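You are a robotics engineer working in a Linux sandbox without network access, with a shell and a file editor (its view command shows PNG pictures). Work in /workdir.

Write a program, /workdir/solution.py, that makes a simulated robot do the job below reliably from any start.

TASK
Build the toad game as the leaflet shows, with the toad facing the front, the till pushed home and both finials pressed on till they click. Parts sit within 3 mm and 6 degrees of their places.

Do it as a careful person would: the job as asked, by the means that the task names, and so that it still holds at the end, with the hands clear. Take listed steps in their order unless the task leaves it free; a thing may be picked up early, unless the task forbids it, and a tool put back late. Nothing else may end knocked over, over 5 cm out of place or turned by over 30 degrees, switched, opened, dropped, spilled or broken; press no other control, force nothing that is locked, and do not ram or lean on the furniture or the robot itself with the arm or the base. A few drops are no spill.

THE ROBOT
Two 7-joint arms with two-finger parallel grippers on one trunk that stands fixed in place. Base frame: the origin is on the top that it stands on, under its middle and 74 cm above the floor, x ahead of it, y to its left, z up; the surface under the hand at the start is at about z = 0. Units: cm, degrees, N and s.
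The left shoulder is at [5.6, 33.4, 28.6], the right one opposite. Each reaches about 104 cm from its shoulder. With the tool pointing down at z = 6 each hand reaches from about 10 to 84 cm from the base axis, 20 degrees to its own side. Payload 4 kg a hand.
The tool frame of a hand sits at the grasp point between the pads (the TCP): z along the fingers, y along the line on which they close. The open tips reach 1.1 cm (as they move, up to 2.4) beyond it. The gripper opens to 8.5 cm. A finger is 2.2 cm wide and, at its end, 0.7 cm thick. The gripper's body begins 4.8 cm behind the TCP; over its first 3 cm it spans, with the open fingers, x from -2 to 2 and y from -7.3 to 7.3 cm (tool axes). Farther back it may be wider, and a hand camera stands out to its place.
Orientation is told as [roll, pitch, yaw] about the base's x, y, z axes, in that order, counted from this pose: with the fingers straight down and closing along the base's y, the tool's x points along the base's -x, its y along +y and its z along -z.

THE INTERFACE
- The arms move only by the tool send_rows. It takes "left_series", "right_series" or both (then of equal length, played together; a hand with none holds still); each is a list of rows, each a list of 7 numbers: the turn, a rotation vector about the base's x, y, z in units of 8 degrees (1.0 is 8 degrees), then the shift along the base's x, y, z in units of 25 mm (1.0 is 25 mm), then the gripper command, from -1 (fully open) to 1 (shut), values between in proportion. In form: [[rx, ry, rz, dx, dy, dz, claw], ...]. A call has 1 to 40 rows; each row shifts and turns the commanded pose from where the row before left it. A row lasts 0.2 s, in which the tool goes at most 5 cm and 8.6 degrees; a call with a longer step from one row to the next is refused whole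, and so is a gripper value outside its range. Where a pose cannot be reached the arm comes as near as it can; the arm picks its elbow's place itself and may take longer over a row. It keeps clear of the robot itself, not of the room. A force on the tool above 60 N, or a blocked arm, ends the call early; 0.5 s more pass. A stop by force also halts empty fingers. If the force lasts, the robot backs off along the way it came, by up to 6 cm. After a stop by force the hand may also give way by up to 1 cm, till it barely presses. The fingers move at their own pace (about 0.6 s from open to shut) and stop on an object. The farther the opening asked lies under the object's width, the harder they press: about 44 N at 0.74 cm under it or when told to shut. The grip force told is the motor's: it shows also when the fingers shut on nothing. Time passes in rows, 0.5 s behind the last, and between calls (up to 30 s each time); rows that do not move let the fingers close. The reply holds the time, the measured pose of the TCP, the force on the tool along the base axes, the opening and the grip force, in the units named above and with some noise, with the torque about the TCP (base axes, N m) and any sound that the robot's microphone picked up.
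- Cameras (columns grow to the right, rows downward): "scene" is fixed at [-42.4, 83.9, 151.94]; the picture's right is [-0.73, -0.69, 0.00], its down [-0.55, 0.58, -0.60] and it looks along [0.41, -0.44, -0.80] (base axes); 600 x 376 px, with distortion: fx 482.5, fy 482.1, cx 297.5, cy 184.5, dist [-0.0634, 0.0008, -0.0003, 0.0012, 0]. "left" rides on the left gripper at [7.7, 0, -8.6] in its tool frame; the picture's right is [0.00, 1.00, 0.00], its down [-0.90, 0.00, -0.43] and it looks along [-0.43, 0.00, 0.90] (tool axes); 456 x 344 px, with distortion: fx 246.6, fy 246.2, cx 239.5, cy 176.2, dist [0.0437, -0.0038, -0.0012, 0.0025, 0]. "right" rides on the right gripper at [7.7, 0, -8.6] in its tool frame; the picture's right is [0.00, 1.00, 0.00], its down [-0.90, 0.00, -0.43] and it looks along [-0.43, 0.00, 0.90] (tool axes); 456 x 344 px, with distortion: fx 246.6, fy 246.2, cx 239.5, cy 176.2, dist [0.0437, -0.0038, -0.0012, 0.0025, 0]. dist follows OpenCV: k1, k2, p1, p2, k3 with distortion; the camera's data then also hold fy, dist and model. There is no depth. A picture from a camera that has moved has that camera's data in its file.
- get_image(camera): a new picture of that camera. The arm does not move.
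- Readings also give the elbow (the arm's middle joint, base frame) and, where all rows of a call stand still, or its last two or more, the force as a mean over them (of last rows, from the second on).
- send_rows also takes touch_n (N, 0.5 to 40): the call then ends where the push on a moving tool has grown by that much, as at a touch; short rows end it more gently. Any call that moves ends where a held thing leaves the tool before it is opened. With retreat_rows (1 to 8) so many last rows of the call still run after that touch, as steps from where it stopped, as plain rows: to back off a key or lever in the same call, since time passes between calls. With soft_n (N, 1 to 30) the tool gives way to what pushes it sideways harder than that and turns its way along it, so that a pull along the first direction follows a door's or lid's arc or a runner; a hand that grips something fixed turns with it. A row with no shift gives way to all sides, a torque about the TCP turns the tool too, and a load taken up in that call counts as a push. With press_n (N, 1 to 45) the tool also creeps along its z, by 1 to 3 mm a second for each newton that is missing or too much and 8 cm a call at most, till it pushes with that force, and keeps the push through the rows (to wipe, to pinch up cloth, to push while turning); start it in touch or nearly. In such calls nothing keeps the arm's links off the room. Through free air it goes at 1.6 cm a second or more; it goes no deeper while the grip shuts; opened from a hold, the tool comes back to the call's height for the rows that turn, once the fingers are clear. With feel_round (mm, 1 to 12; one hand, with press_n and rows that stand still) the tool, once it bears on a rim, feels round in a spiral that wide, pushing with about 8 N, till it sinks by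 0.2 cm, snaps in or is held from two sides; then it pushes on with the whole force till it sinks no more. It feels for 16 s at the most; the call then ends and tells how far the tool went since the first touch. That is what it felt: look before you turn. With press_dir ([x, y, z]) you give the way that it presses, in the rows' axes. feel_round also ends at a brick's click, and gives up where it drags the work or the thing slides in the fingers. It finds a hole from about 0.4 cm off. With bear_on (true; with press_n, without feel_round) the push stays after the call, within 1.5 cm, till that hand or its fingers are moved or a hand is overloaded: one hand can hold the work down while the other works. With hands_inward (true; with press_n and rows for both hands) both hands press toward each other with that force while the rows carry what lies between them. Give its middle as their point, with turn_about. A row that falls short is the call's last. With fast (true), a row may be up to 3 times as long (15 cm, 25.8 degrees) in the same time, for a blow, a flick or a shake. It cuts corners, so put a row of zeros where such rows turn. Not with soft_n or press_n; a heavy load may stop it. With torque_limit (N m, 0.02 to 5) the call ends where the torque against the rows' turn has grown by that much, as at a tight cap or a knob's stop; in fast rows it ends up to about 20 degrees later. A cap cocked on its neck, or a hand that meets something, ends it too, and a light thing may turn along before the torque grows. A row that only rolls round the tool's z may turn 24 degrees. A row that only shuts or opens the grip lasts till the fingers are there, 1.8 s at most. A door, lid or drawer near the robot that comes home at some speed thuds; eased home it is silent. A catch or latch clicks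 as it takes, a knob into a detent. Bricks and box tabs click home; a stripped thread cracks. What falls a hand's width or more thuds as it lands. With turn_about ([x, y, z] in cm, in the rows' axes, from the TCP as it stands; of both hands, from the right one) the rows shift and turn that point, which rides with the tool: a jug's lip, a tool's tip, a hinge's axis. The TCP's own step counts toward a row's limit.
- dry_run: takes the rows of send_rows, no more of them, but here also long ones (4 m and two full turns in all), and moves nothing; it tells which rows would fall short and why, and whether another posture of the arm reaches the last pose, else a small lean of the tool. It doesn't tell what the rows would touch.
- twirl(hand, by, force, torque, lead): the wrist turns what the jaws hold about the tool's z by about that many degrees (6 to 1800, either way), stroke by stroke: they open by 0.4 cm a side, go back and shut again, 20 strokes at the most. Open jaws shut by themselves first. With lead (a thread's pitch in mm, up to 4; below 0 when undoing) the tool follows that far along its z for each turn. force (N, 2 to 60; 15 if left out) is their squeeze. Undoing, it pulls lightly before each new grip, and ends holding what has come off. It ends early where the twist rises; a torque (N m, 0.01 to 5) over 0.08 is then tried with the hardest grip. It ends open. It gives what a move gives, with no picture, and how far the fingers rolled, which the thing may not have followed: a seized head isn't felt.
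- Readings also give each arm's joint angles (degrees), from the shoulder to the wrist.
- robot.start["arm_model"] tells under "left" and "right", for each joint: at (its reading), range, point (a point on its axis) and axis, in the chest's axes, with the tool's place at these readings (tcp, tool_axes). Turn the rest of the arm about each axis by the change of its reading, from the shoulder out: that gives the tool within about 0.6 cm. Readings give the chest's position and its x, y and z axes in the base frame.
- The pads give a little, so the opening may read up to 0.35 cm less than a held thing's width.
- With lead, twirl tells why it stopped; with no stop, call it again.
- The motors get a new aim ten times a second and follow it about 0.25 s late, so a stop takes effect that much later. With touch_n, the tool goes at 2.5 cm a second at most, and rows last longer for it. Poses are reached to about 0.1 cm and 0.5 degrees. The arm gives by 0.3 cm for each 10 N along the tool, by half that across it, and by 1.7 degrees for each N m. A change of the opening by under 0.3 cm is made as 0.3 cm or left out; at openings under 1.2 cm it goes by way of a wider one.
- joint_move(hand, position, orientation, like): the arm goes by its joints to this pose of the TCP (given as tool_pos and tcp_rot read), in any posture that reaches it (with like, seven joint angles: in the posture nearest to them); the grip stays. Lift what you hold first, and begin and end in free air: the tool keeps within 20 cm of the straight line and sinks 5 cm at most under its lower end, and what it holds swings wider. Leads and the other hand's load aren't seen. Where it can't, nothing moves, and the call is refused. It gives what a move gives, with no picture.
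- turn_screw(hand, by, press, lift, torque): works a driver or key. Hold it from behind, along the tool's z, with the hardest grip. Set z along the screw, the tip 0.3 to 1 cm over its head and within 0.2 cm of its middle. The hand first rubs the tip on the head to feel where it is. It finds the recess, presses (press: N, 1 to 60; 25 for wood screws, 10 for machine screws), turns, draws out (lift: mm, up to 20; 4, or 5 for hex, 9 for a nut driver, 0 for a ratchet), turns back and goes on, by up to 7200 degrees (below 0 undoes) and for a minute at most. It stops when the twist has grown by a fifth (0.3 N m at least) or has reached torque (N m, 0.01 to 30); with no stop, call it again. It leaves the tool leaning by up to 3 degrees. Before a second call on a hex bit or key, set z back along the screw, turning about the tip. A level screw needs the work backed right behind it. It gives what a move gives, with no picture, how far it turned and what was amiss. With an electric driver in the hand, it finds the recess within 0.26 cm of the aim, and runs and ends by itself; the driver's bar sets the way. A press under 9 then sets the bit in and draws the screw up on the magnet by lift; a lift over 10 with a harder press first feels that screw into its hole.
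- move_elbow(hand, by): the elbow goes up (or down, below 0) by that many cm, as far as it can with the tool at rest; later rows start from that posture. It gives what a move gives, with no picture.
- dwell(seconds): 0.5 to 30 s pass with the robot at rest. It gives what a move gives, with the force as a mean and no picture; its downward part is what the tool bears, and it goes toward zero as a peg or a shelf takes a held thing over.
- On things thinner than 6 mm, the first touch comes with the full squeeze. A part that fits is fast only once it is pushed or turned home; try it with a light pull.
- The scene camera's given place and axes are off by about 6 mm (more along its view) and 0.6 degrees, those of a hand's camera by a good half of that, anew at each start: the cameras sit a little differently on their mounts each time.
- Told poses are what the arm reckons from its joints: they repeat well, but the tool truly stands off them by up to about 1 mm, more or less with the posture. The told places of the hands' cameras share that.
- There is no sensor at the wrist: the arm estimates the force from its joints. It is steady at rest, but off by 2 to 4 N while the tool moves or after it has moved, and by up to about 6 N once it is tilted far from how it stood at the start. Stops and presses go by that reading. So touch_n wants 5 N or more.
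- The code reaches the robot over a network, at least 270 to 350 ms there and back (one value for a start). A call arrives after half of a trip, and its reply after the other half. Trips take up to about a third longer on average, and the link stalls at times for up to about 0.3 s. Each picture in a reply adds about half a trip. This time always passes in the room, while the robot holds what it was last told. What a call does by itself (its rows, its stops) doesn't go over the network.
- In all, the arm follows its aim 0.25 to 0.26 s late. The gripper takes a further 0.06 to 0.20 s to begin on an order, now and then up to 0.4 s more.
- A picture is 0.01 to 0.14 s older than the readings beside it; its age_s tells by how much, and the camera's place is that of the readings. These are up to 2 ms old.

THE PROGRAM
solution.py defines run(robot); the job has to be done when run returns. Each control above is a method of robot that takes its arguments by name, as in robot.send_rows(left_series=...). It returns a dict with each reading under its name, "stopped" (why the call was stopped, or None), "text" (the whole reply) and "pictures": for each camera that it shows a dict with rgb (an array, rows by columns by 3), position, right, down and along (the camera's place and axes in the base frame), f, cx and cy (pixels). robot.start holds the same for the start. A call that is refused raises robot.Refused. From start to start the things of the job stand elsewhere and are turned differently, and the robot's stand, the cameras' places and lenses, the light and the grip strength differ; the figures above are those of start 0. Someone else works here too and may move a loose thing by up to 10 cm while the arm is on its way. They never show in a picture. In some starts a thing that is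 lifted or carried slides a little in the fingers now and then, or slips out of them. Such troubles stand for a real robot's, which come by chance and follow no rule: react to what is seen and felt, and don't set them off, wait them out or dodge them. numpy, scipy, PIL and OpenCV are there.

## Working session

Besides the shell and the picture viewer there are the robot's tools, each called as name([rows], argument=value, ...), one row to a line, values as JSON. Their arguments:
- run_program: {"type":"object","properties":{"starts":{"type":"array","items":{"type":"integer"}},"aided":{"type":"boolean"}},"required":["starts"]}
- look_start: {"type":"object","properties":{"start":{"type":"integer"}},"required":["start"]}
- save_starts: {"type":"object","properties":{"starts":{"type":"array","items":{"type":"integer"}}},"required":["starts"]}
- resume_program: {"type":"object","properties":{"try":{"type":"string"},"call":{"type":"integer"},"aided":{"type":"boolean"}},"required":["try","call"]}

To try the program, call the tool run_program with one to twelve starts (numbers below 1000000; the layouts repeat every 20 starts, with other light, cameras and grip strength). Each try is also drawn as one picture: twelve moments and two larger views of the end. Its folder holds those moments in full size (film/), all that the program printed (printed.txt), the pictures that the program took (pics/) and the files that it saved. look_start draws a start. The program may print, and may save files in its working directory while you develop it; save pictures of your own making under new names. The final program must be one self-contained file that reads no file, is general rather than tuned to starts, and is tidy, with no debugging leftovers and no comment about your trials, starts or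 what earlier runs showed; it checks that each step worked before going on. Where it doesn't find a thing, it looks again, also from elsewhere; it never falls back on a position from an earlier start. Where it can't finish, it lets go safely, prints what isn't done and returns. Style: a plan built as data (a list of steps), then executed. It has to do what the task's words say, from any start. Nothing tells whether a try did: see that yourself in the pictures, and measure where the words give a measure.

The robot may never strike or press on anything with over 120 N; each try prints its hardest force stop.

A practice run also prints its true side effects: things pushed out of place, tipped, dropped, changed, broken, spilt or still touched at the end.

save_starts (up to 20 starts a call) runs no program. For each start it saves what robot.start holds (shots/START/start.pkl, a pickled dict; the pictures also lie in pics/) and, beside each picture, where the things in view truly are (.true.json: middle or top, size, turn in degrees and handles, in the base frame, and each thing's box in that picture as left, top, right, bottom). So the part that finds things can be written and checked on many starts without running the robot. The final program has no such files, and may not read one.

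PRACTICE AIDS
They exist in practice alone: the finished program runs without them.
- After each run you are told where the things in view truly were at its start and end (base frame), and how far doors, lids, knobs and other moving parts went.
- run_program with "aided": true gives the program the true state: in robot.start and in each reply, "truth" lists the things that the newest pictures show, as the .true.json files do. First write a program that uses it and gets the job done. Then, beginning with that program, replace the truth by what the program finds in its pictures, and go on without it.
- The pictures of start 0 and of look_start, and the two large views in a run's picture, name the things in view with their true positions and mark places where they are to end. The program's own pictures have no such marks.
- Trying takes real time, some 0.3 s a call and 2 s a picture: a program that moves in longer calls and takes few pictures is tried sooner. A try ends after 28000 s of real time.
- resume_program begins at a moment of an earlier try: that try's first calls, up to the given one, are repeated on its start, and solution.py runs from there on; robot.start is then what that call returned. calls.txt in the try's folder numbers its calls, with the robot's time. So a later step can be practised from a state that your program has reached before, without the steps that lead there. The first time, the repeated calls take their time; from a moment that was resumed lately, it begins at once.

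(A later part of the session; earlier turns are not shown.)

```bash
cd /workdir && cat src/e_scene.py src/k_kin.py
```

```text
# ---------------------------------------------------------------------------
# What is on the table
# ---------------------------------------------------------------------------

class Thing:
    """A part or a piece of the furnishing, and where it was last seen. It is level if it lies in one of its rests."""

    def __init__(self, kind, pose, level=True):
        self.kind, self.shape, self.pose, self.level, self.lost = kind, kind.shape, pose, level, False

    def __iter__(self):
        return iter((self.shape, self.pose))

    @property
    def middle(self):
        return apply(self.pose, self.shape.middle)

    def lies_as(self, other, distance=0.5, angle=20):
        return self.kind is other.kind and any(
            within(self.pose @ twin, other.pose, distance, angle) for twin in self.kind.twins)


class Fitted(Thing):
    """A part in its seat: it goes where the cabinet goes. It isn't fast while it still needs a push."""

    def __init__(self, kind, seat, cabinet, fast=True):
        self.kind, self.shape, self.seat, self.cabinet, self.fast = kind, kind.shape, seat, cabinet, fast

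    @property
    def pose(self):
        return self.cabinet.pose @ self.seat


def solids_of(bodies, above=-np.inf, colours=()):
    """The solids that may hide a thing, since they reach above some height, or pass for it by their colour."""
    return [patch for patch in patches(bodies)
            if patch.normal is None and (patch.points[:, 2].max() > above or patch.colour in colours)]


def best_match(evidence, group, poses, colours, span):
    return max((evidence.match(group, pose, colours, span) for pose in poses), key=lambda match: match.score)


def sharpen(kind, group, match, views, solids, turns):
    """Searches finely round a rough match."""
    radius = kind.shape.radius
    for span in (0.3 * radius, 0.1 * radius):
        middle = apply(match.pose, kind.shape.middle)
        evidence = Evidence(views, solids, middle, 2 * radius, min(0.25, radius / 22))
        poses = [about(middle, turn(Z, angle)) @ match.pose for angle in turns]
        match, turns = best_match(evidence, group, poses, kind.colours, span), np.divide(turns, 3)
    return match


def resting_poses(kind, views, solids, place):
    """For each way in which a part can rest, the few headings near a place that explain the most pixels."""
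    group, radius = [Body(kind.shape, SAME)], kind.shape.radius
    for rotation, period in kind.rests:
        rest = resting(kind.shape, rotation)
        evidence = Evidence(views, solids, place + apply(rest, kind.shape.middle), 2.5 * radius + 2, radius / 12)
        matches = [evidence.match(group, shift(place) @ turn(Z, angle) @ rest, kind.colours, 2 + radius / 4)
                   for angle in range(0, period, 15)]
        scores = np.array([match.score for match in matches])
        peaks = scores >= np.maximum(np.maximum(np.roll(scores, 1), np.roll(scores, -1)), 0.8 * scores.max())
        for index in sorted(np.flatnonzero(peaks), key=lambda index: -scores[index])[:3]:
            if matches[index].share > 0.1:
                yield sharpen(kind, group, matches[index], views, solids, (-10, -5, 0, 5, 10)).pose


def tumbled_poses(kind, views, solids, place):
    """Poses near a place, turned any way and at any height, that explain its pixels; bred from random ones."""
    shape, random = kind.shape, np.random.default_rng(0)
    levels = [Evidence(views, solids, place + height * Z, shape.radius + 2, 0.3) for height in np.arange(0.5, 9, 0.5)]
    middle = max(levels, key=lambda level: level.accord(kind.colours[0])).middle
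    floor = place[2] - 2.2 * (place[2] == DECK and shape.radius < 4)    # small parts sink into the deck's holes
    evidence = Evidence(views, solids, middle, 2.5 * shape.radius + 2, shape.radius / 16)

    def matched(pose, span):
        return evidence.match([Body(shape, SAME)], raised_clear(shape, pose, floor), kind.colours, span)

    turns = Rotation.random(500, random_state=random).as_rotvec(degrees=True)
    found = [matched(shift(middle) @ turn(vector) @ shift(-shape.middle), 2 + shape.radius / 4) for vector in turns]
    for count, spread in (32, 12), (16, 7), (10, 4), (8, 2):
        found = sorted(found, key=lambda match: -match.score)[:count]
        for number, _ in itertools.product(range(count), range(15)):
            change = spread * random.normal(size=6) * (0, 0, shape.radius / 60, 1, 1, 1)
            trial = matched(nudged(Body(shape, found[number].pose), change), 0.2 * shape.radius)
            found[number] = max(found[number], trial, key=lambda match: match.score)
    return [match.pose for match in found if match.share > 0.2]


def raised_clear(shape, pose, ground):
    return shift(0, 0, max(0, ground - lowest(shape, pose))) @ pose


def grounded(shape, pose, others):
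    """Pictures tell a height badly: this lets a body down, or up, onto what lies just under it."""
    poses = [shift(0, 0, lift) @ pose for lift in np.arange(-1, 1.01, 0.05)]
    free = np.array([min(clearance([Body(shape, pose)], others, 0.1), lowest(shape, pose)) for pose in poses])
    first = np.argmax(free > min(free[-1], 0) - 0.04)
    return poses[first] if first else pose


Guess = namedtuple("Guess", "merit support part")


class Scene:
    """The furnishing, the loose parts and the parts already fitted to the cabinet."""

    def __init__(self):
        self.furnishing, self.loose, self.fitted = {}, [], {}
        self.misses, self.mistakes = [], []     # where hands failed; where parts turned out not to be

    @contextmanager
    def attempt(self, arm, tool):
        """Keeps a hand's pose on record unless all goes well there, so that other ways are tried next."""
        self.misses.append((arm, tool))
        yield
        self.misses.pop()

    @property
    def cabinet(self):
        return self.furnishing["cabinet"].pose

    def game(self):
        """The cabinet and what is fitted to it, in the cabinet's frame."""
        return [Body(CABINET, SAME)] + [Body(part.shape, part.seat) for part in self.fitted.values()]

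    def bodies(self, *without):
        things = [*self.furnishing.values(), *self.loose, *self.fitted.values()]
        return [Body(*thing) for thing in things if thing not in without]

    def ground(self, point):
        """Height of what a part would stand on here."""
        tops = [0.0]
        for name, top in ("board", 0.8), ("rack", 0.8), ("cabinet", DECK):
            if name in self.furnishing:
                shape, pose = self.furnishing[name]
                if np.all(np.abs(apply(inv(pose), point)[:2]) < shape.corners.max(0)[:2]):
                    tops.append(top)
        return max(tops)

    def missing(self):
        known = [part.kind.name for part in [*self.loose, *self.fitted.values()]]
        return [kind for name, kind in KINDS.items() if known.count(name) < kind.count]

    def agreement(self, thing, views, span=0.5):
        """How well the views bear out that a thing is still where it was."""
        radius = thing.shape.radius
        others = solids_of(self.bodies(thing), lowest(*thing) + 1, thing.kind.colours)
        evidence = Evidence(views, others, thing.middle, 2 * radius, min(0.25, radius / 22))
        return evidence.match([Body(thing.shape, SAME)], thing.pose, thing.kind.colours, span)

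    def gone(self, thing, views):
        """Whether the views show its place, and there neither its colour nor its edges."""
        match = self.agreement(thing, views)
        return match.seen > 0.5 and match.share < 0 and match.share + 2 * settle(
            thing, views, (0.15, 0.15, 0.05, 0, 0, 3), self.bodies(thing), (3, 1.5))[1].support < 0

    def offsets(self, views):
        """How far to the side of its seat the views show each fitted part, in the cabinet's frame."""
        def placing(number, index, values):
            errors, shifts = values[:6 * len(views)].reshape(-1, 6), values[6 * len(views):].reshape(-1, 2)
            return shown(views[number], errors[number]) @ self.cabinet @ shift(*shifts[index], 0) @ game[index].pose

        game, things = self.game(), [self.furnishing["cabinet"], *self.fitted.values()]
        sightings = [Sighting(thing.shape, view, partial(placing, number, index), view.hand + self.bodies(thing))
                     for number, view in enumerate(views) for index, thing in enumerate(things)]
        found = measure(sightings, [0.15] * 6 * len(views) + [0, 0] + [0.25, 0.25] * len(self.fitted))
        return dict(zip(self.fitted, found.values[6 * len(views) + 2:].reshape(-1, 2)))

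    def seat_part(self, name, part, seat, fast):
        self.loose.remove(part)
        self.fitted[name] = Fitted(part.kind, seat, self.furnishing["cabinet"], fast)

    def unseat(self, name):
        part = self.fitted.pop(name)
        self.loose.append(Thing(part.kind, part.pose))
        self.loose[-1].lost = True

    def find_furnishing(self, kind, views):
        """Searches the whole table for the cabinet, a tray or the leaflet; gives the score of the find, or 0."""
        if kind.shape is CABINET:
            group, solids = self.game(), solids_of(self.loose, DECK)
            if any(part.shape in WALLS for part in self.fitted.values()):       # the walls tint the deck
                kind = replace(kind, colours=["red", "brass", "dark", "green"])
        else:
            group = [Body(kind.shape, SAME)]
            solids = solids_of(self.bodies(self.furnishing.get(kind.name)), 2.5, kind.colours)
        x = 58 if kind.shape is LEAFLET else 33
        evidence = Evidence(views, solids, (x, 0, kind.shape.middle[2]), (50, 80), 0.7)
        poses = [shift(x, 0, 0) @ turn(Z, angle) @ rest for rest, span in kind.rests for angle in range(0, span, 10)]
        match = best_match(evidence, group, poses, kind.colours, (20, 50))
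        flips = [match, match._replace(pose=match.pose @ HALF_TURN)][:1 + (kind.shape is CABINET)]
        match = max((sharpen(kind, group, flip, views, solids, (-6, -3, 0, 3, 6)) for flip in flips),
                    key=lambda flip: flip.score)
        if match.share < 0.05 or match.seen < 0.3:
            return 0
        rim_near = kind.shape is BOARD and match.pose[0, 1] < 0
        thing = self.furnishing.setdefault(kind.name, Thing(kind, SAME))
        thing.pose, thing.lost = match.pose @ HALF_TURN if rim_near else match.pose, False
        return match.score

    def find_trays(self, views):
        """The two trays look alike, so each gets the first choice once, and the better outcome counts."""
        others, outcomes = {name: thing for name, thing in self.furnishing.items() if name not in TRAYS}, []
        for names in itertools.permutations(TRAYS):
            self.furnishing = dict(others)
            outcomes.append((sum(self.find_furnishing(FURNISHING[name], views) for name in names), self.furnishing))
        self.furnishing = max(outcomes, key=lambda outcome: outcome[0])[1]

    def revise(self, kind, views):
        """Searches anew for a tray or the leaflet that isn't known, or whose place shows without its edges."""
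        thing = self.furnishing.get(kind.name)
        if not thing:
            self.find_furnishing(kind, views)
        elif self.agreement(thing, views).seen > 0.6:
            support = self.refine(thing, views)
            before = thing.pose
            if support < 0.55 and self.find_furnishing(kind, views) and self.refine(thing, views) < support + 0.2:
                thing.pose = before

    def find_parts(self, views, around, fallen=False):
        """Searches round a place for the parts whose whereabouts aren't known, the best fits first.

        Parts that have fallen may also lie in their seats, or aslant on other things.
        """
        for colour in "red", "brass":
            while wanted := [kind for kind in self.missing() if kind.colours[0] == colour]:
                spots = self.spots(views, colour, around)[:2 * len(wanted) + 3]
                guesses = self.guesses(resting_poses, wanted, views, spots)
                guesses += [self.guess(part, views) for part in self.in_seats() if fallen and part.kind in wanted]
                if fallen and not any(guess.support > 0.7 and guess.merit > 0 for guess in guesses):
                    guesses += self.guesses(tumbled_poses, wanted, views, spots[:2])
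                count = len(self.loose)
                for merit, _, part in sorted(guesses, key=lambda guess: -guess.merit):
                    if part.kind in self.missing() and self.guess(part, views).merit > 0.6 * merit > 0:
                        self.loose.append(part)
                if len(self.loose) == count:
                    break

    def in_seats(self):
        """Parts as they would lie in the seats that count as empty; walls may also have caught on the way down."""
        return [Thing(step.kind, self.cabinet @ shift(0, 0, rise) @ step.seat, not rise) for step in PLAN
                for rise in ((0, 2) if step.kind.shape in WALLS else (0,)) if step.name not in self.fitted]

    def guesses(self, poses, kinds, views, spots):
        """Rates the poses found at some spots; one that reaches into the cabinet is less likely."""
        def depth(part):
            return -clearance([part], [Body(CABINET, self.cabinet)], 0)

        parts = [Thing(kind, pose, poses is resting_poses) for spot in spots for kind in kinds
                 for pose in poses(kind, views, *spot)]
        guesses = [self.guess(part, views) for part in parts if depth(part) < 0.6]
        return [guess._replace(merit=guess.merit * min(1, 1.15 - 0.6 * depth(guess.part))) for guess in guesses]

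    def guess(self, part, views):
        """Rates a part's pose by the pixels that it explains and by how well its edges fit."""
        support = self.refine(part, views) - (0 if part.level else 0.08)
        match = self.agreement(part, views)
        free = clearance([part], [*self.loose, *self.fitted.values()], 0.1) > -0.45
        likely = free and match.seen > 0.5 and support > 0.2 and support + match.share > 0.72
        errors = sum(part.lies_as(other) for other in self.mistakes)
        return Guess(match.score * support * likely * 0.85 ** errors, support, part)

    def spots(self, views, colour, around):
        """Places with pixels of a colour that nothing known explains, each with the solids that may hide it."""
        found = []
        for level in 0, DECK:
            solids = solids_of(self.bodies(), level + 1, [colour]) + solids_of(self.loose)
            for place in Evidence(views, solids, (*around[:2], level + 2), 22, 0.25).blobs(colour, 1):
                if abs(self.ground(place) - level) < 1:
                    found.append((solids, np.r_[place[:2], self.ground(place)]))
        return found

    def refine(self, thing, views):
        """Brings a thing's pose in line with its edges; gives how well they support it."""
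        others, starts = self.bodies(thing), [(thing.pose, 0)]
        if not thing.level and len(views) > 1:
            afloat = settle(thing, views, (0.4, 0.4, 0.4, 8, 8, 8), others)[0]
            starts = [(grounded(thing.shape, afloat, others), 0), (afloat, 0.1)]
        fits = [(*settle(Body(thing.shape, pose), views, (0.4, 0.4, 0, 0, 0, 10), others), doubt)
                for pose, doubt in starts]
        thing.pose, found, doubt = max(fits, key=lambda fit: fit[1].support - fit[2])
        return found.support - doubt
# ---------------------------------------------------------------------------
# Arm kinematics
# ---------------------------------------------------------------------------

class Chain:
    """The joints of one arm, used to choose postures well inside their ranges."""

    REST = np.array([0.0, 20, -30, 90, 0, 70, 0])
    PULL = np.array([0.02, 0.1, 1.0, 0.0, 0.1, 0.05, 0.0])
    MARGIN = np.array([15.0, 15, 15, 5, 15, 8, 14])

    def __init__(self, model, chest):
        self.zero = np.array(model["at"])
        self.low, self.high = np.array(model["range"]).T
        self.points = apply(chest, model["point"])
        self.axes = unit(np.array(model["axis"]) @ chest[:3, :3].T)
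        tool = shift(model["tcp"])
        tool[:3, :3] = Rotation.from_matrix(np.array(model["tool_axes"]).T).as_matrix()
        self.tool = chest @ tool

    def forward(self, angles):
        """Tool pose, and a point and an axis for each joint."""
        motion, points, axes = np.eye(4), [], []
        for point, axis, angle in zip(self.points, self.axes, angles - self.zero):
            points.append(apply(motion, point))
            axes.append(motion[:3, :3] @ axis)
            step = turn(axis, angle)
            step[:3, 3] = point - step[:3, :3] @ point
            motion = motion @ step
        return motion @ self.tool, np.array(points), np.array(axes)

    def follow(self, goal, angles, relax=False):
        """Angles near the given ones that come close to the goal, and whether they are a valid answer.

        With relax, the spare freedom moves the arm toward its rest posture.
        """
        low, high = self.low + self.MARGIN, self.high - self.MARGIN
        for _ in range(60):
            pose, points, axes = self.forward(angles)
            error = np.r_[goal[:3, 3] - pose[:3, 3], rotvec(goal @ inv(pose)) / 2]
            jacobian = np.c_[np.radians(np.cross(axes, pose[:3, 3] - points)), axes / 2].T
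            excess = np.clip(angles, low, high) - angles
            pull = self.PULL * 1e-3 * relax
            stiff = 0.05 * (excess != 0) * relax
            step = np.linalg.solve(30 * jacobian.T @ jacobian + np.diag(pull + stiff + 1e-3),
                                   30 * jacobian.T @ error + pull * (self.REST - angles) + stiff * excess)
            angles = angles + step * min(1, 25 / np.abs(step).max(initial=1e-9))
            if np.abs(step).max() < 0.3:
                break
        inside = np.all((angles > self.low + 1) & (angles < self.high - 1))
        return angles, inside and length(error) < 0.3

    def postures(self, goal):
        """Easy postures that reach the goal, the easiest first."""
        wrist = goal[:3, 3] - 31 * goal[:3, 2] - self.points[1]
        seed = self.REST.copy()
        seed[0] = self.zero[0]
        _, points, axes = self.forward(seed)
        seed[0] += axes[0, 2] * ((heading(wrist) - heading(points[5] - points[1]) + 180) % 360 - 180)
        pose, _, axes = self.forward(seed)
        roll = rotvec(align(goal[:3, 2], pose[:3, 2]) @ goal @ inv(pose)) @ axes[6]
        answers = [self.follow(goal, np.r_[seed[:6], last], relax=True)
                   for last in (roll - 360, roll, roll + 360) if abs(last) < 235]
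        return sorted((angles for angles, valid in answers if valid), key=self.strain)

    def strain(self, angles):
        room = np.minimum(angles - self.low, self.high - angles) / self.MARGIN
        straight_wrist = max(0, 1 - abs(angles[5]) / 20)
        return (self.PULL @ ((angles - self.REST) / 90) ** 2
                + np.sum(np.maximum(0, 1.3 - room) ** 2) + 2 * straight_wrist)
```

```bash
cd /workdir && cat src/l_arm.py src/m_plan.py
```

```text
# ---------------------------------------------------------------------------
# One arm
# ---------------------------------------------------------------------------

OPEN, SHUT = 8.5, 0.0
EMPTY = 0.25        # the opening under which the fingers hold nothing
TOUCH = 7           # the force that counts as a touch
OVER_GAME = 24      # a height at which the hand is over the game
CLEAR_HEIGHT = 34   # and one at which it is over everything with any part


class Setback(Exception):
    """Something didn't go as planned."""


def raised(pose, height):
    """The pose, lifted to at least this height."""
    return shift(0, 0, max(0, height - pose[2, 3])) @ pose


def between(start, goal, pace):
    """Poses that lead from one pose to another in steps of a row."""
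    distance, angle = apart(start, goal)
    count = int(np.ceil(max(distance / pace, angle / 7.5, 1)))
    return [blend(start, goal, share) for share in np.arange(1, count + 1) / count]


class Arm:
    """Moves a hand and keeps its latest readings.

    `tool` is the measured pose and `sent` the pose that the arm has been told to hold.
    A part in the hand is `part`, held by `grip`.
    """

    def __init__(self, robot, side):
        self.robot, self.side = robot, side
        self.outward = 1 if side == "left" else -1
        self.opening, self.parked = OPEN, False
        self.part = self.grip = self.other = None
        self.offset = np.zeros(3)
        self.read(robot.start)
        chest = shift(robot.start["chest position"])
        chest[:3, :3] = np.array(robot.start["chest axes"]).T
        self.chain = Chain(robot.start["arm_model"][side], chest)
        self.camera = Camera(robot.start["pictures"][side], self.tool)

    def read(self, reply, sent=None):
        self.tool = shift(reply[f"{self.side}_tool_pos"] + self.offset)
        self.tool[:3, :3] = Rotation.from_euler("xyz", reply[f"{self.side}_tcp_rot"], degrees=True).as_matrix()
        self.sent = self.tool = self.tool @ DOWN
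        self.angles, self.elbow = np.array(reply[f"{self.side}_joint angles"]), np.array(reply[f"{self.side}_elbow"])
        self.gap, self.force = reply[f"{self.side}_finger_gap"], np.array(reply[f"{self.side}_ft_force"])
        self.stopped, self.clock = reply["stopped"], reply["clock"]
        self.heard = " ".join(line for line in reply["text"].splitlines() if line.startswith("heard"))
        if sent is not None and not self.stopped and self.at(sent, 0.25, 0.7):
            self.sent = shift((self.tool - sent)[:3, 3] / 2) @ sent
        if self.part:
            self.part.pose = self.tool @ inv(self.grip.tool)
            if self.gap < EMPTY:
                name, self.part.lost, self.part = self.part.kind.name, True, None
                raise Setback(f"the {name} slipped out of the fingers")

    def look(self):
        return View(self.robot.get_image(camera=self.side)["pictures"][self.side], self.camera, self.gap, self.tool)

    def reconcile(self, views):
        """The tool's readings are off by a fixed shift. Views with the hand turned tell it from the camera's mount."""
        rows = np.vstack([np.c_[view.reading[:3, :3], X, Y] for view in views])
        answer = np.linalg.lstsq(rows, np.ravel([(view.told - view.reading)[:3, 3] for view in views]), rcond=None)[0]
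        turns = Rotation.from_matrix([view.reading[:3, :3].T @ view.told[:3, :3] for view in views])
        self.camera.mount = shift(answer[:3]) @ turn(turns.mean().as_rotvec(degrees=True))
        offset = np.r_[answer[3:], 0]
        self.offset, self.tool, self.sent = self.offset + offset, shift(offset) @ self.tool, shift(offset) @ self.sent
        for view in views:
            view.develop()

    def at(self, pose, distance=0.5, angle=1.0):
        return within(self.tool, pose, distance, angle)

    def fits(self, grip):
        """Whether the fingers stand as they do on a part that is so gripped."""
        return abs(self.gap - grip.width + 0.05) < (0.45 if grip.rough else 0.22)

    def play(self, poses, **options):
        """Sends the hand through poses that lie a row apart. False if it was stopped or fell short."""
        for first in range(0, len(poses), 40):
            chunk = poses[first:first + 40]
            rows = [[*(rotvec(b @ inv(a)) / 8).tolist(), *((b - a)[:3, 3] / 2.5).tolist(), 1 - 2 * self.opening / OPEN]
                    for a, b in zip([self.sent] + chunk, chunk)]
            self.read(self.robot.send_rows(**{f"{self.side}_series": rows}, **options), chunk[-1])
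            if self.stopped or not self.at(chunk[-1], 2, 3):
                return False
        return True

    def glide(self, goal, pace=3.5, **options):
        return self.play(between(self.sent, goal, pace), **options)

    def go(self, goal, pace=3.5, **options):
        """Goes straight to a pose in free air."""
        if self.glide(goal, pace, **options) and not self.at(goal, 0.25) and length(self.force) < TOUCH + 2:
            self.glide(goal, pace, **options)
        if self.stopped or not self.at(goal):
            raise Setback(f"the {self.side} hand didn't get where it was sent")

    def move(self, offset, pace=3.5):
        self.go(shift(offset) @ self.sent, pace)

    def feel(self, goal, pace=0.4, touch=TOUCH):
        """Goes toward a pose till the hand meets something; a touch that gives way again doesn't count."""
        for _ in range(4):
            before = self.tool
            if self.glide(goal, pace, touch_n=touch) or self.at(before, 0.08):
                break

    def press(self, force, rows=3, **options):
        """Pushes along the tool, then lets the push off."""
        self.play([self.sent] * rows, press_n=force, **options)
        heard = self.heard
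        self.glide(self.sent @ shift(0, 0, -0.03 * force - 0.3), 1)
        return heard

    def close_in(self, goal):
        """Goes to a pose nearby as exactly as the arm can. It skips very small steps, hence the detours."""
        self.go(goal, 1.5)
        for _ in range(3):
            error = goal - self.tool
            if length(error[:2, 3]) > 0.06 or abs(error[2, 3]) > 0.1 or abs(rotvec(inv(goal) @ self.tool)[2]) > 0.15:
                self.play([shift(0, 0, 0.2) @ goal @ turn(Z, 0.7), goal])

    def set_fingers(self, opening):
        self.opening = min(opening, OPEN)
        self.play([self.sent])

    def swing(self, goal):
        """Poses that lead straight to the goal, rolling the way that ends in an easy posture; and that posture."""
        postures = self.chain.postures(goal)
        if not postures:
            raise Setback(f"a place is out of the {self.side} arm's reach")
        posture = min(postures, key=lambda angles: self.chain.strain(angles) + abs(angles[6] - self.angles[6]) / 300)
        unrolled = align(self.sent[:3, 2], goal[:3, 2]) @ self.sent
        unrolled[:3, 3] = goal[:3, 3]
        angles = self.angles
        for pose in between(self.sent, unrolled, 8):
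            angles = self.chain.follow(raised(pose, OVER_GAME), angles)[0]
        wanted, roll = posture[6] - angles[6], rotvec(inv(unrolled) @ goal)[2]
        roll += 360 * np.round((wanted * self.chain.axes[6] @ self.chain.tool[:3, 2] - roll) / 360)
        distance, angle = apart(self.sent, unrolled)
        shares = np.linspace(0, 1, 2 + int(max(distance / (3.5 if self.part else 4.3), np.hypot(angle, roll) / 7.4)))
        return [blend(self.sent, unrolled, share) @ turn(Z, roll * share) for share in shares], posture

    def strain(self, tool):
        """How awkward a pose is for this arm."""
        postures = self.chain.postures(tool)
        return self.chain.strain(postures[0]) + max(0, -self.outward * tool[1, 3]) / 25 if postures else np.inf

    def cramped(self, posture):
        return self.chain.strain(self.angles) > self.chain.strain(posture) + 1.2

    def twisted(self):
        """Whether the shoulder is wound so far from rest that rows would soon meet a joint's limit."""
        return abs(self.angles[2] - Chain.REST[2]) > 95 or abs(self.angles[0]) > 135

    def rearrange(self, goal, **options):
        """Goes by the joints, to take up another posture."""
        orientation = Rotation.from_matrix((goal @ DOWN)[:3, :3]).as_euler("xyz", degrees=True)
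        self.read(self.robot.joint_move(hand=self.side, position=goal[:3, 3].tolist(),
                                        orientation=orientation.tolist(), **options))
# ---------------------------------------------------------------------------
# Choosing grips and ways
# ---------------------------------------------------------------------------

# A way to take or leave a part: its pose and the fingers' opening there. It is
# left on the "table", in its "seat" or in the other "hand", which takes a twin of it by a grip.
Hold = namedtuple("Hold", "cost pose opening place twin grip", defaults=["table", None, None])
Carry = namedtuple("Carry", "cost arm part grip source")
Drag = namedtuple("Drag", "cost arm way landing")
LIFTS = (0.4, 1.5, 3, 6, 10)
FARTHEST = 32       # how far a hand goes over to the other's side if it must
STEEPEST = 56       # the most that the hand leans near the table
AJAR = 0.8          # how far from home the till is let go
GAP = 0.35          # between a part and the cabinet when they are lined up
SPREAD = 3.0        # the fingers' opening when they drag a wall
MOST_STRAIN = 12


def cheapest(options):
    return min(filter(None, options), key=lambda option: option.cost, default=None)


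def hands(tools, gap):
    return [Body(shape, tool) for tool in tools for shape in gripper_shapes(round(gap, 1))]


def room(tools, gap, obstacles, enough=0.6):
    """How far the hand stays from the table and the obstacles at these poses; its body needs more."""
    least = enough
    for shape, margin in zip(gripper_shapes(round(gap, 1)), (0, 0.35)):
        bodies = [Body(shape, tool) for tool in tools]
        least = min(least, clearance(bodies, obstacles, enough + margin) - margin,
                    min(lowest(*body) for body in bodies) - margin)
    return least


def way_out(tool):
    """The steepest direction in which the open fingers leave a part without pushing it."""
    return unit(Z - tool[2, 1] * tool[:3, 1])


def pinches(shape, pose):
    """Rough grips from above for a part that lies any way: wherever the pads would meet it at opposite points.

    A small part turns to suit the fingers, so for it slanting and shallow grips count too, as a last resort.
    """
    tilts, leans, most_doubt = ([0], (0, -25, 25), 0) if shape in WALLS else ((0, -20, 20), range(-42, 43, 14), 8)
    points, centres = apply(pose, shape.skin), (apply(pose, shape.middle), crown(shape, pose) - 0.4 * Z)
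    axes = [(turn(Z, yaw) @ turn(X, tilt))[:3, 1] for yaw in range(0, 360, 15) for tilt in tilts]
    axes += [*pose[:3, :3].T, *-pose[:3, :3].T]
    for centre, axis, lean, side, depth in itertools.product(centres, axes, leans, (0, -0.9, 0.9), (1, 0.2)):
        level = turn(Z, heading(axis) - 90)
        tips = shift(centre) @ align(level[:3, 1], axis) @ level @ turn(Y, lean) @ DOWN @ shift(side, 0, depth)
        local = apply(inv(tips), points)
        local, *beside = (local[(np.abs(local[:, 0] - x) < 1) & (local[:, 2] < 0)] for x in (0, -0.35, 0.35))
        if all(map(len, [local, *beside])) and 2 * EMPTY < (width := np.ptp(local[:, 1])) < OPEN - 0.5:
            near, far = (local[way * local[:, 1] > np.max(way * local[:, 1]) - 0.06, ::2] for way in (-1, 1))
            slant = length(np.max([near.min(0) - far.max(0), far.min(0) - near.max(0)], 0).clip(0)) / width
            taper = abs(np.ptp(beside[0][:, 1]) - np.ptp(beside[1][:, 1]))
            bite = -max(near[:, 1].min(), far[:, 1].min())
            doubt = 10 * max(0, slant - 0.15) + np.clip(10 * taper - 3.5, 0, 2) + 25 * max(0, 0.3 - bite)
            if doubt <= most_doubt:
                tool = tips @ shift(0, local[:, 1].max() - width / 2, -fingertip(width))
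                yield Grip(inv(pose) @ tool, width, (8 + doubt if doubt else 3) + width + abs(side) - depth, True)


class Planner:
    """Finds how a part gets to its seat: straight, or set down or handed over on the way.

    It remembers what it has worked out, so it serves for one state of the scene only.
    """

    def __init__(self, scene, arms, part, step, cabinet):
        self.arms, self.part, self.step, self.cabinet, self.misses = arms, part, step, cabinet, scene.misses
        self.around = scene.bodies(part, scene.furnishing["cabinet"], *scene.fitted.values()) + [Body(STAND, SAME)]
        self.obstacles = self.around + [Body(shape, cabinet @ place) for shape, place in scene.game()]
        self.known = {}

    def remembered(self, work, *arguments):
        key = work.__name__, *(item.round(2).tobytes() if isinstance(item, np.ndarray) else item for item in arguments)
            self.known[key] = work(*arguments)

    def bother(self, arm, tool):
        """The cost of bringing a hand down to a pose: its strain there and above, and the failures there so far."""
        failures = sum(1 + (other is arm) for other, miss in self.misses if within(tool, miss, 1, 20))
        return max(arm.strain(tool), arm.strain(raised(tool, OVER_GAME))) + failures

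    def hold(self, arm, pose, grip):
        """How the hand takes or leaves the part at this pose, from above; None if it can't."""
        tool = pose @ grip.tool
        lean = slope(-tool[:3, 2])
        if lean > STEEPEST or room([tool], grip.width, self.obstacles) < 0.06:
            return None
        way = [shift(lift * way_out(tool)) @ tool for lift in LIFTS]
        for play in 0.8, 0.5, 0.3, 0.15:
            opening = min(grip.width + 2 * play, OPEN)
            free = room(way, opening, self.obstacles + [Body(self.part.shape, pose)])
            if free > min(0.5 * play, 0.25) and room([tool], opening, self.obstacles) > 0.04:
                cost = self.bother(arm, tool) + (lean / 40) ** 2 + 0.3 / free
                return Hold(cost + 2 * abs(tool[2, 1]), pose, opening) if cost < MOST_STRAIN else None
        return None

    def seating(self, arm, grip):
        """The best way to bring the part, so held, into its seat."""
        def option(seat):
            if self.part.shape is not TILL:
                hold = self.hold(arm, self.cabinet @ seat, grip)
                return hold and hold._replace(place="seat")
            way = [self.cabinet @ shift(np.add(self.step.gates[0], (0, y, 0))) @ seat for y in (-GAP, 1, 3, 6 - AJAR)]
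            first, last = self.hold(arm, way[0], grip), self.hold(arm, way[-1], grip)
            free = clearance([Body(TILL, pose) for pose in way], self.around, 1)
            if first and last and free > 0.2:
                return Hold(max(first.cost, last.cost) + 0.3 / free, self.cabinet @ seat, last.opening, "seat")
            return None

        return None if grip.rough else cheapest(option(self.step.seat @ twin) for twin in self.part.kind.twins)

    def can_seat(self):
        return any(self.onward(arm, grip, 1) for arm in self.arms for grip in self.part.kind.grips)

    def spots(self, arm):
        """Free places on an arm's side of the table, the roomy and near ones first."""
        places = np.array(list(itertools.product(range(15, 56, 4), arm.outward * np.arange(-12, 61, 4), [0.0])))
        free = np.min([shape.distance(apply(inv(pose), places + 0.4 * Z)) for shape, pose in self.obstacles], 0)
        feet = np.vstack([apply(pose, shape.corners)[:, :2] for shape, pose in self.obstacles])
        sides = ConvexHull(feet).equations      # the table reaches at least as far as the things on it
        free = np.minimum(free, 4 - np.max(places[:, :2] @ sides[:, :2].T + sides[:, 2], axis=1))
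        free -= min(self.part.shape.radius, 6)
        merit = np.minimum(free, 6) - 0.12 * length(places - self.part.middle) - 0.2 * np.abs(places[:, 0] - 39)
        chosen = []
        for index in np.argsort(-merit):
            if free[index] > 0 and all(length(places[index] - place) > 9 for place in chosen):
                chosen.append(places[index])
        return chosen[:4]

    def layings(self, arm, grip, rotation):
        """Ways to set the part down so turned, each with the pose in which it then comes to rest."""
        kind, rest = self.part.kind, resting(self.part.shape, rotation)
        back = -(rest @ grip.tool)[:3, 2]
        rock = np.clip(slope(back) - 42, 0, kind.steady if slope(rest[:3, 2]) < 1 else 0)
        rocked = shift(0, 0, 0.1) @ resting(kind.shape, turn(unit(np.cross(back, Z)), rock) @ rotation)
        for spot in self.remembered(self.spots, arm) if slope(back) - rock < STEEPEST else []:
            places = [shift(spot) @ turn(Z, angle) for angle in range(0, 360, 45)]
            options = [(self.hold(arm, place @ rocked, grip), place @ rest) for place in places
                       if clearance([Body(kind.shape, place @ rest)], self.obstacles, 1.1) > 1]
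            yield from sorted((option for option in options if option[0]), key=lambda option: option[0].cost)

    def staging(self, arm, grip, carries):
        """Where to set down the part, so held, to get it to its seat in so many more carries."""
        best = None
        for rotation, _ in self.part.kind.rests:
            for hold, landing in itertools.islice(self.layings(arm, grip, rotation), 10):
                if carry := self.remembered(self.carry, landing, carries):
                    best = cheapest([best, hold._replace(cost=hold.cost + carry.cost / 2)])
                    if carry.cost < 3 * carries:
                        break
            if best:
                break
        return best

    def riddance(self, arm, grip):
        """Where to set down the part at all: as it can lie, or else as it hangs from the hand."""
        for rotation, _ in self.part.kind.rests:
            for hold, _ in self.layings(arm, grip, rotation):
                return hold
        hanging, opening = resting(self.part.shape, DOWN @ inv(grip.tool)), min(grip.width + 1.6, OPEN)
        poses = [shift(spot) @ turn(Z, yaw) @ hanging for spot in self.spots(arm) for yaw in range(0, 360, 45)]
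        costs = [arm.strain(pose @ grip.tool) - 10 * clearance(hands([pose @ grip.tool], opening), self.obstacles, 1)
                 for pose in poses]
        return cheapest(Hold(cost, pose, opening) for cost, pose in zip(costs, poses))

    def handover(self, giver, grip):
        """Where to hold out the part so that the other hand takes it by a grip that serves for the seat."""
        taker, opening, options = giver.other, 4.0, []
        giving = hands([grip.tool @ shift(0, 0, -back) for back in (0, 4, 8)], min(grip.width + 1.6, OPEN))
        for wanted, twin in itertools.product(self.part.kind.grips, self.part.kind.twins):
            tool = twin @ wanted.tool
            taking = hands([tool @ shift(0, 0, -back) for back in (0, 4, 8)], opening)
            if not options and self.onward(taker, wanted, 1) and clearance(taking, giving, 2.1) > 2:
                spread = align(tool[:3, 2] - grip.tool[:3, 2], giver.outward * Y)
                for y, roll in itertools.product((-20, 0, 20), range(0, 360, 45)):
                    pose = shift(38, y, 26) @ turn(Y, roll) @ spread @ shift(-self.part.shape.middle)
                    bodies = [Body(shape, pose @ place) for shape, place in [*giving, *taking, (self.part.shape, SAME)]]
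                    if min(lowest(*body) for body in bodies) > 5 and clearance(bodies, self.obstacles, 3.1) > 3:
                        cost = giver.strain(pose @ grip.tool) + taker.strain(pose @ tool) + pose[2, :3] @ tool[:3, 2]
                        options.append(Hold(cost + 4, pose, opening, "hand", twin, wanted))
        return cheapest(option for option in options if option.cost < MOST_STRAIN)

    def onward(self, arm, grip, carries):
        """Where the part, so held, is to go next to be in its seat after so many carries."""
        key = arm, grip.tool.round(2).tobytes(), grip.rough, carries
            self.known[key] = self.seating(arm, grip) if carries == 1 else self.staging(arm, grip, carries - 1)
            if carries == 2 and self.part.shape.radius > 8 and not self.known[key]:
                self.known[key] = self.handover(arm, grip)

    def carry(self, pose, carries):
        """The first of so many carries that take the part from this pose to its seat, or None."""
        takings, best = [], None
        for arm, grip in itertools.product(self.arms, self.part.kind.grips):
            if arm.outward * pose[1, 3] > -15 and (carries > 1 or self.onward(arm, grip, 1)):
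                hold = cheapest(self.hold(arm, pose @ twin, grip) for twin in self.part.kind.twins)
                takings += [Carry(hold.cost + grip.effort + arm.parked, arm, self.part, grip, hold)] if hold else []
        for taking in sorted(takings, key=lambda taking: taking.cost):
            if (not best or carries == 1) and (target := self.onward(taking.arm, taking.grip, carries)):
                best = cheapest([best, taking._replace(cost=taking.cost + target.cost)])
        return best

    def salvage(self):
        """Any way to pick the part up, if only to set it down in the open."""
        kind, pose, best = self.part.kind, self.part.pose, None
        takings = [(pose @ twin, grip) for twin in kind.twins for grip in kind.grips]
        takings += [(pose, grip) for grip in pinches(*self.part)]
        arms = [arm for arm in self.arms if arm.outward * pose[1, 3] > -FARTHEST]
        for (twin, grip), arm in itertools.product(sorted(takings, key=lambda taking: taking[1].effort), arms):
            if (not best or grip.effort < best.cost) and (hold := self.hold(arm, twin, grip)):
                best = cheapest([best, Carry(hold.cost + grip.effort, arm, self.part, grip, hold)])
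        return best

    def slides(self):
        """Ways along which the part can be slid, as lists of motions, the shortest first."""
        (shape, pose), middle = self.part, self.part.middle
        lifted = shift(0, 0, 0.3) @ pose
        overlap = min(clearance([Body(shape, lifted)], self.obstacles, 1), 0) - 0.1
        queue, motions = [(0, [(0, 0, 0)])], {}
        while queue and len(motions) < 12000:
            distance, places = heapq.heappop(queue)
            x, y, angle = place = places[-1]
            if place not in motions:
                motions[place] = shift(x, y, 0) @ about(middle, turn(Z, 6 * angle))
                if clearance([Body(shape, motions[place] @ lifted)], self.obstacles, 0.1) > overlap:
                    yield [motions[place] for place in places]
                    for step in itertools.product((-1, 0, 1), repeat=3):
                        heapq.heappush(queue, (distance + length(step), places + [tuple(np.add(place, step))]))

    def pressings(self):
        """Poses in which two fingertips come down on a wall that lies flat, each with its cost."""
        (shape, pose), tips = self.part, np.outer((-1, 1), (SPREAD / 2 + 0.35) * Y)
        for along, across, roll, lean in itertools.product(
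                (0, -3, 3, -5, 5), (0, -2, 2), range(0, 360, 90), (0, -20, 20)):
            place = shift(apply(pose, shape.middle + (along, 0, across))) @ turn(Z, heading(pose[:3, 0]) + roll)
            tool = shift(0, 0, 0.4) @ place @ turn(Y, lean) @ DOWN @ shift(0, 0, -fingertip(SPREAD))
            if (shape.distance(apply(inv(pose) @ place, tips) * (1, 0, 1)).max() < -0.3
                    and room([shift(lift * Z) @ tool for lift in LIFTS], SPREAD, self.obstacles) > 0.2):
                yield np.hypot(along, across) / 2 + abs(lean) / 15, tool

    def dragging(self):
        """How two fingertips, pressed on a fallen wall, slide it to the nearest place where it can be gripped."""
        def strain(arm, tool):
            return self.bother(arm, tool) if arm.outward * tool[1, 3] > 2 - FARTHEST else np.inf

        def open_to_hand(tool):
            return (clearance(hands([tool], OPEN), self.obstacles, 1.1) > 1
                    and min(strain(arm, tool) for arm in self.arms) < MOST_STRAIN / 2)

        (shape, pose), middle, kind = self.part, self.part.middle, self.part.kind
        up = pose[:3, 1] * np.sign(pose[2, 1])
        if shape not in WALLS or slope(up) > 35:
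            return None
        flat = shift(*middle[:2], 0) @ resting(shape, align(up, Z) @ pose)
        takers = [flat @ twin @ grip.tool for twin in kind.twins for grip in kind.grips]
        takers = [tool for tool in takers if slope(-tool[:3, 2]) < 10]
        pressers = [(cost + strain(arm, tool), arm, tool) for cost, tool in self.pressings() for arm in self.arms]
        pressers = sorted((presser for presser in pressers if presser[0] < MOST_STRAIN), key=lambda presser: presser[0])
        for way in self.slides() if pressers else []:
            if (clearance([Body(shape, way[-1] @ flat)], self.obstacles, 0.1) > 0
                    and any(open_to_hand(way[-1] @ tool) for tool in takers)):
                drags = [Drag(cost + strain(arm, way[-1] @ tool), arm, [motion @ tool for motion in way], way[-1] @ flat)
                         for cost, arm, tool in pressers[:24]]
                if drag := cheapest(drag for drag in drags
                                    if drag.cost < 1.5 * MOST_STRAIN and room(drag.way, SPREAD, self.obstacles) > 0.2):
                    return drag
        return None
```

```bash
cd /workdir && cat src/n_job.py
```

```text
# ---------------------------------------------------------------------------
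# The job
# ---------------------------------------------------------------------------

AIRSPACE = Shape(1.5, green=[box((-11, 11), (-9, 9), (0, 16.5))])


def overhead(point, height, yaw):
    return shift(np.clip(point[0], 22, 52), point[1], height) @ turn(Z, yaw) @ DOWN


class Askew(Setback):
    """A part lies so in the fingers that it has to be set down and taken anew."""


class Workshop:
    """The two arms and what they know of the table: moving about and looking."""

    def __init__(self, robot):
        self.robot, self.scene, self.surveyed = robot, Scene(), False
        self.arms = self.right, self.left = Arm(robot, "right"), Arm(robot, "left")
        self.right.other, self.left.other = self.left, self.right

    def crossing_height(self, arm, path):
        """The least height at which the hand and its part pass well over everything along a path."""
        if len(self.scene.furnishing) < len(FURNISHING):
            return CLEAR_HEIGHT - 8
        obstacles = self.scene.bodies(arm.part) + [Body(AIRSPACE, self.scene.cabinet)]
        load = hands([SAME], max(arm.gap, arm.opening))
        load += [Body(arm.part.shape, inv(arm.grip.tool))] if arm.part else []
        for height in range(8, CLEAR_HEIGHT, 2):
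            tools = [raised(tool, height) for tool in path[::2] + path[-1:]]
            movers = [Body(shape, tool @ place) for tool in tools for shape, place in load]
            if min(lowest(*body) for body in movers) > 3 and clearance(movers, obstacles, 2.1) > 2:
                return height
        return CLEAR_HEIGHT

    def transit(self, arm, goal):
        """Takes a hand straight up, across and straight down to a pose."""
        path, posture = arm.swing(goal)
        height = self.crossing_height(arm, path)
        path = [raised(pose, height) for pose in path]
        easy = not arm.twisted()
        if easy:
            rise = between(arm.sent, path[0], 3.5) + path[:1] if path[0][2, 3] > arm.sent[2, 3] + 0.3 else []
            easy = arm.play(rise + path[1:]) and not arm.cramped(posture)
            if arm.stopped:
                raise Setback(f"the {arm.side} arm met something")
        if not easy:
            self.unwind(arm, goal, posture)
            arm.go(raised(goal, height))
        if not arm.at(goal):
            arm.go(goal)

    def unwind(self, arm, goal, posture):
        """Takes an arm by its joints over a goal, if need be by way of its own side: to an easy posture, or to any."""
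        if arm.tool[2, 3] < CLEAR_HEIGHT - 2:
            arm.glide(raised(arm.sent, CLEAR_HEIGHT))
        over = raised(goal, CLEAR_HEIGHT)
        poses = [shift(share * ((40, 20 * arm.outward, over[2, 3]) - over[:3, 3]) + rise * Z) @ over
                 for share, rise in ((0, 0), (0.3, 0), (0.6, 3), (1, 6))]
        for choosy, pose in itertools.product((True, False), poses):
            if (choosy or not arm.at(over)) and (postures := arm.chain.postures(pose)):
                like = min(postures, key=lambda angles: abs(angles[6] - posture[6])).tolist()
                with suppress(self.robot.Refused):
                    arm.rearrange(pose, **({"like": like} if choosy else {}))
                    break
        if not arm.at(over):
            arm.glide(over)

    def park(self, arm):
        """Takes an arm out to its side, with its elbow too."""
        if not arm.parked:
            poses = [overhead((33, 50 * arm.outward), 36, yaw) for yaw in range(0, 360, 45)]
            self.transit(arm, min(poses, key=lambda pose: arm.strain(pose) + apart(arm.tool, pose)[1] / 90))
            if arm.outward * arm.elbow[1] < 30:
                easiest = min(poses, key=arm.strain)
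                self.unwind(arm, easiest, arm.chain.postures(easiest)[0])
            arm.parked = True

    def give_turn(self, arm):
        """Clears the table's airspace for one arm."""
        self.park(arm.other)
        arm.parked = False

    def view(self, arm, point, height, yaw):
        arm.opening = arm.opening if arm.part else OPEN
        self.transit(arm, overhead(point, height, yaw))
        return arm.look()

    def views_round(self, arm, point, height, yaws, off=5):
        return [self.view(arm, point - off * turn(Z, yaw)[:3, 0], height, yaw) for yaw in yaws]

    def looker(self, point):
        """The arm that is to look at a place: one whose camera isn't blocked by a part, and that is near."""
        arm = min(self.arms, key=lambda arm: (
            bool(arm.part), arm.outward * point[1] < -15, arm.parked, -arm.outward * point[1]))
        self.give_turn(arm)
        return arm

    def survey(self):
        """Finds the furnishing, calibrates each hand's camera on the cabinet and finds the parts."""
        overviews = {arm: self.view(arm, (34, y), 42, 0) for arm, y in ((self.right, -22), (self.left, 28))}
        views = list(overviews.values())
        if not self.scene.find_furnishing(FURNISHING["cabinet"], views):
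            self.find_cabinet()
        for arm, tray in (self.left, "rack"), (self.right, "board"):
            self.give_turn(arm)
            self.calibrate(arm, overviews[arm])
            self.scene.find_trays(views)
            self.scene.find_furnishing(FURNISHING["leaflet"], views)
            if tray in self.scene.furnishing:
                self.explore(self.scene.furnishing[tray].middle, [overviews[arm]])
        self.search(thorough=False)
        self.surveyed = True

    def calibrate(self, arm, overview):
        cabinet = self.scene.furnishing["cabinet"]
        for _ in range(3):
            views = [overview, *self.views_round(arm, cabinet.middle, 26, (-90, 180), off=-2)]
            arm.reconcile(views)
            if calibrate(arm.camera, views, cabinet):
                return
            self.find_cabinet()
            self.give_turn(arm)
            overview = self.view(arm, cabinet.middle, 38, 0)
        raise Setback("the cabinet can't be measured")

    def find_cabinet(self):
        """Looks for the cabinet from higher up, from more and more places."""
        known, views = self.scene.furnishing.get("cabinet"), []
        for point in [known.middle if known else (32, 5), (32, 5), (32, -12), (32, 24)]:
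            arm = self.looker(point)
            views += [self.view(arm, point, 38, yaw) for yaw in (-90, 180)]
            if self.scene.find_furnishing(FURNISHING["cabinet"], views):
                self.scene.refine(self.scene.furnishing["cabinet"], views)
                return
        raise Setback("the cabinet can't be found")

    def explore(self, point, earlier=(), thorough=False):
        """Looks at a place from several sides, forgets the parts that are gone from there and adds those not known."""
        arm, scene, views = self.looker(point), self.scene, []
        yaws = (180, 90, -90, 0) if arm is self.left else (180, -30, -90, 90)
        for yaw in yaws[:4 if thorough else 2]:
            with suppress(Setback):
                views += self.views_round(arm, point, 25 + scene.ground(point) / 2, [yaw], 6 * thorough)
        if not views:
            return
        if thorough:    # what has fallen may lie close to the cabinet
            self.track_cabinet(*views, glimpse=True)
        held = [arm.part for arm in self.arms]
        scene.loose = [part for part in scene.loose if part in held or not (part.lost or scene.gone(part, views))]
        known = len(scene.loose)
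        views += earlier
        for name in *TRAYS, "leaflet":
            scene.revise(FURNISHING[name], views)
        scene.find_parts(views, point, thorough)
        for part in scene.loose[known:]:
            scene.refine(part, views)

    def search(self, places=(), thorough=True):
        """Looks for the parts whose whereabouts aren't known: at some likely places first, then all over the table."""
        start = places[0] if places else np.zeros(3)
        grid = [np.array((x, y, 0.0)) for x in (24, 44) for y in range(-44, 45, 22)]
        for point in [*places, *sorted(grid, key=lambda point: length(point - start))]:
            if self.scene.missing():
                self.explore(point, thorough=thorough)

    def track_cabinet(self, *views, glimpse=False):
        """Follows small shifts of the cabinet. A mere glimpse of it is too little to tell that it is gone."""
        cabinet = self.scene.furnishing["cabinet"]
        pose, found = settle(cabinet, views, (0.3, 0.3, 0, 0, 0, 1.5), self.scene.bodies(cabinet), (7, 3, 1.5))
        if found.support > 0.28:
            cabinet.pose = pose
        elif found.count > 30 and not glimpse:
            cabinet.lost = True
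            raise Setback("the cabinet isn't where it was")

    def track_part(self, arm, view):
        """Measures how a wall or the till lies between the fingers, in which it may have slid or pivoted."""
        part, pads = arm.part, np.array((0, 0, fingertip(arm.grip.width) - 0.8))
        follow = follow_till if part.shape is TILL else follow_wall
        held, support = follow(part.shape, view, inv(arm.grip.tool), pads, [*view.hand, *self.scene.bodies(part)])
        if support < 0.3:
            raise Askew(f"the {part.kind.name} has shifted in the fingers")
        arm.grip, part.pose = arm.grip._replace(tool=inv(held)), view.tool @ held
```

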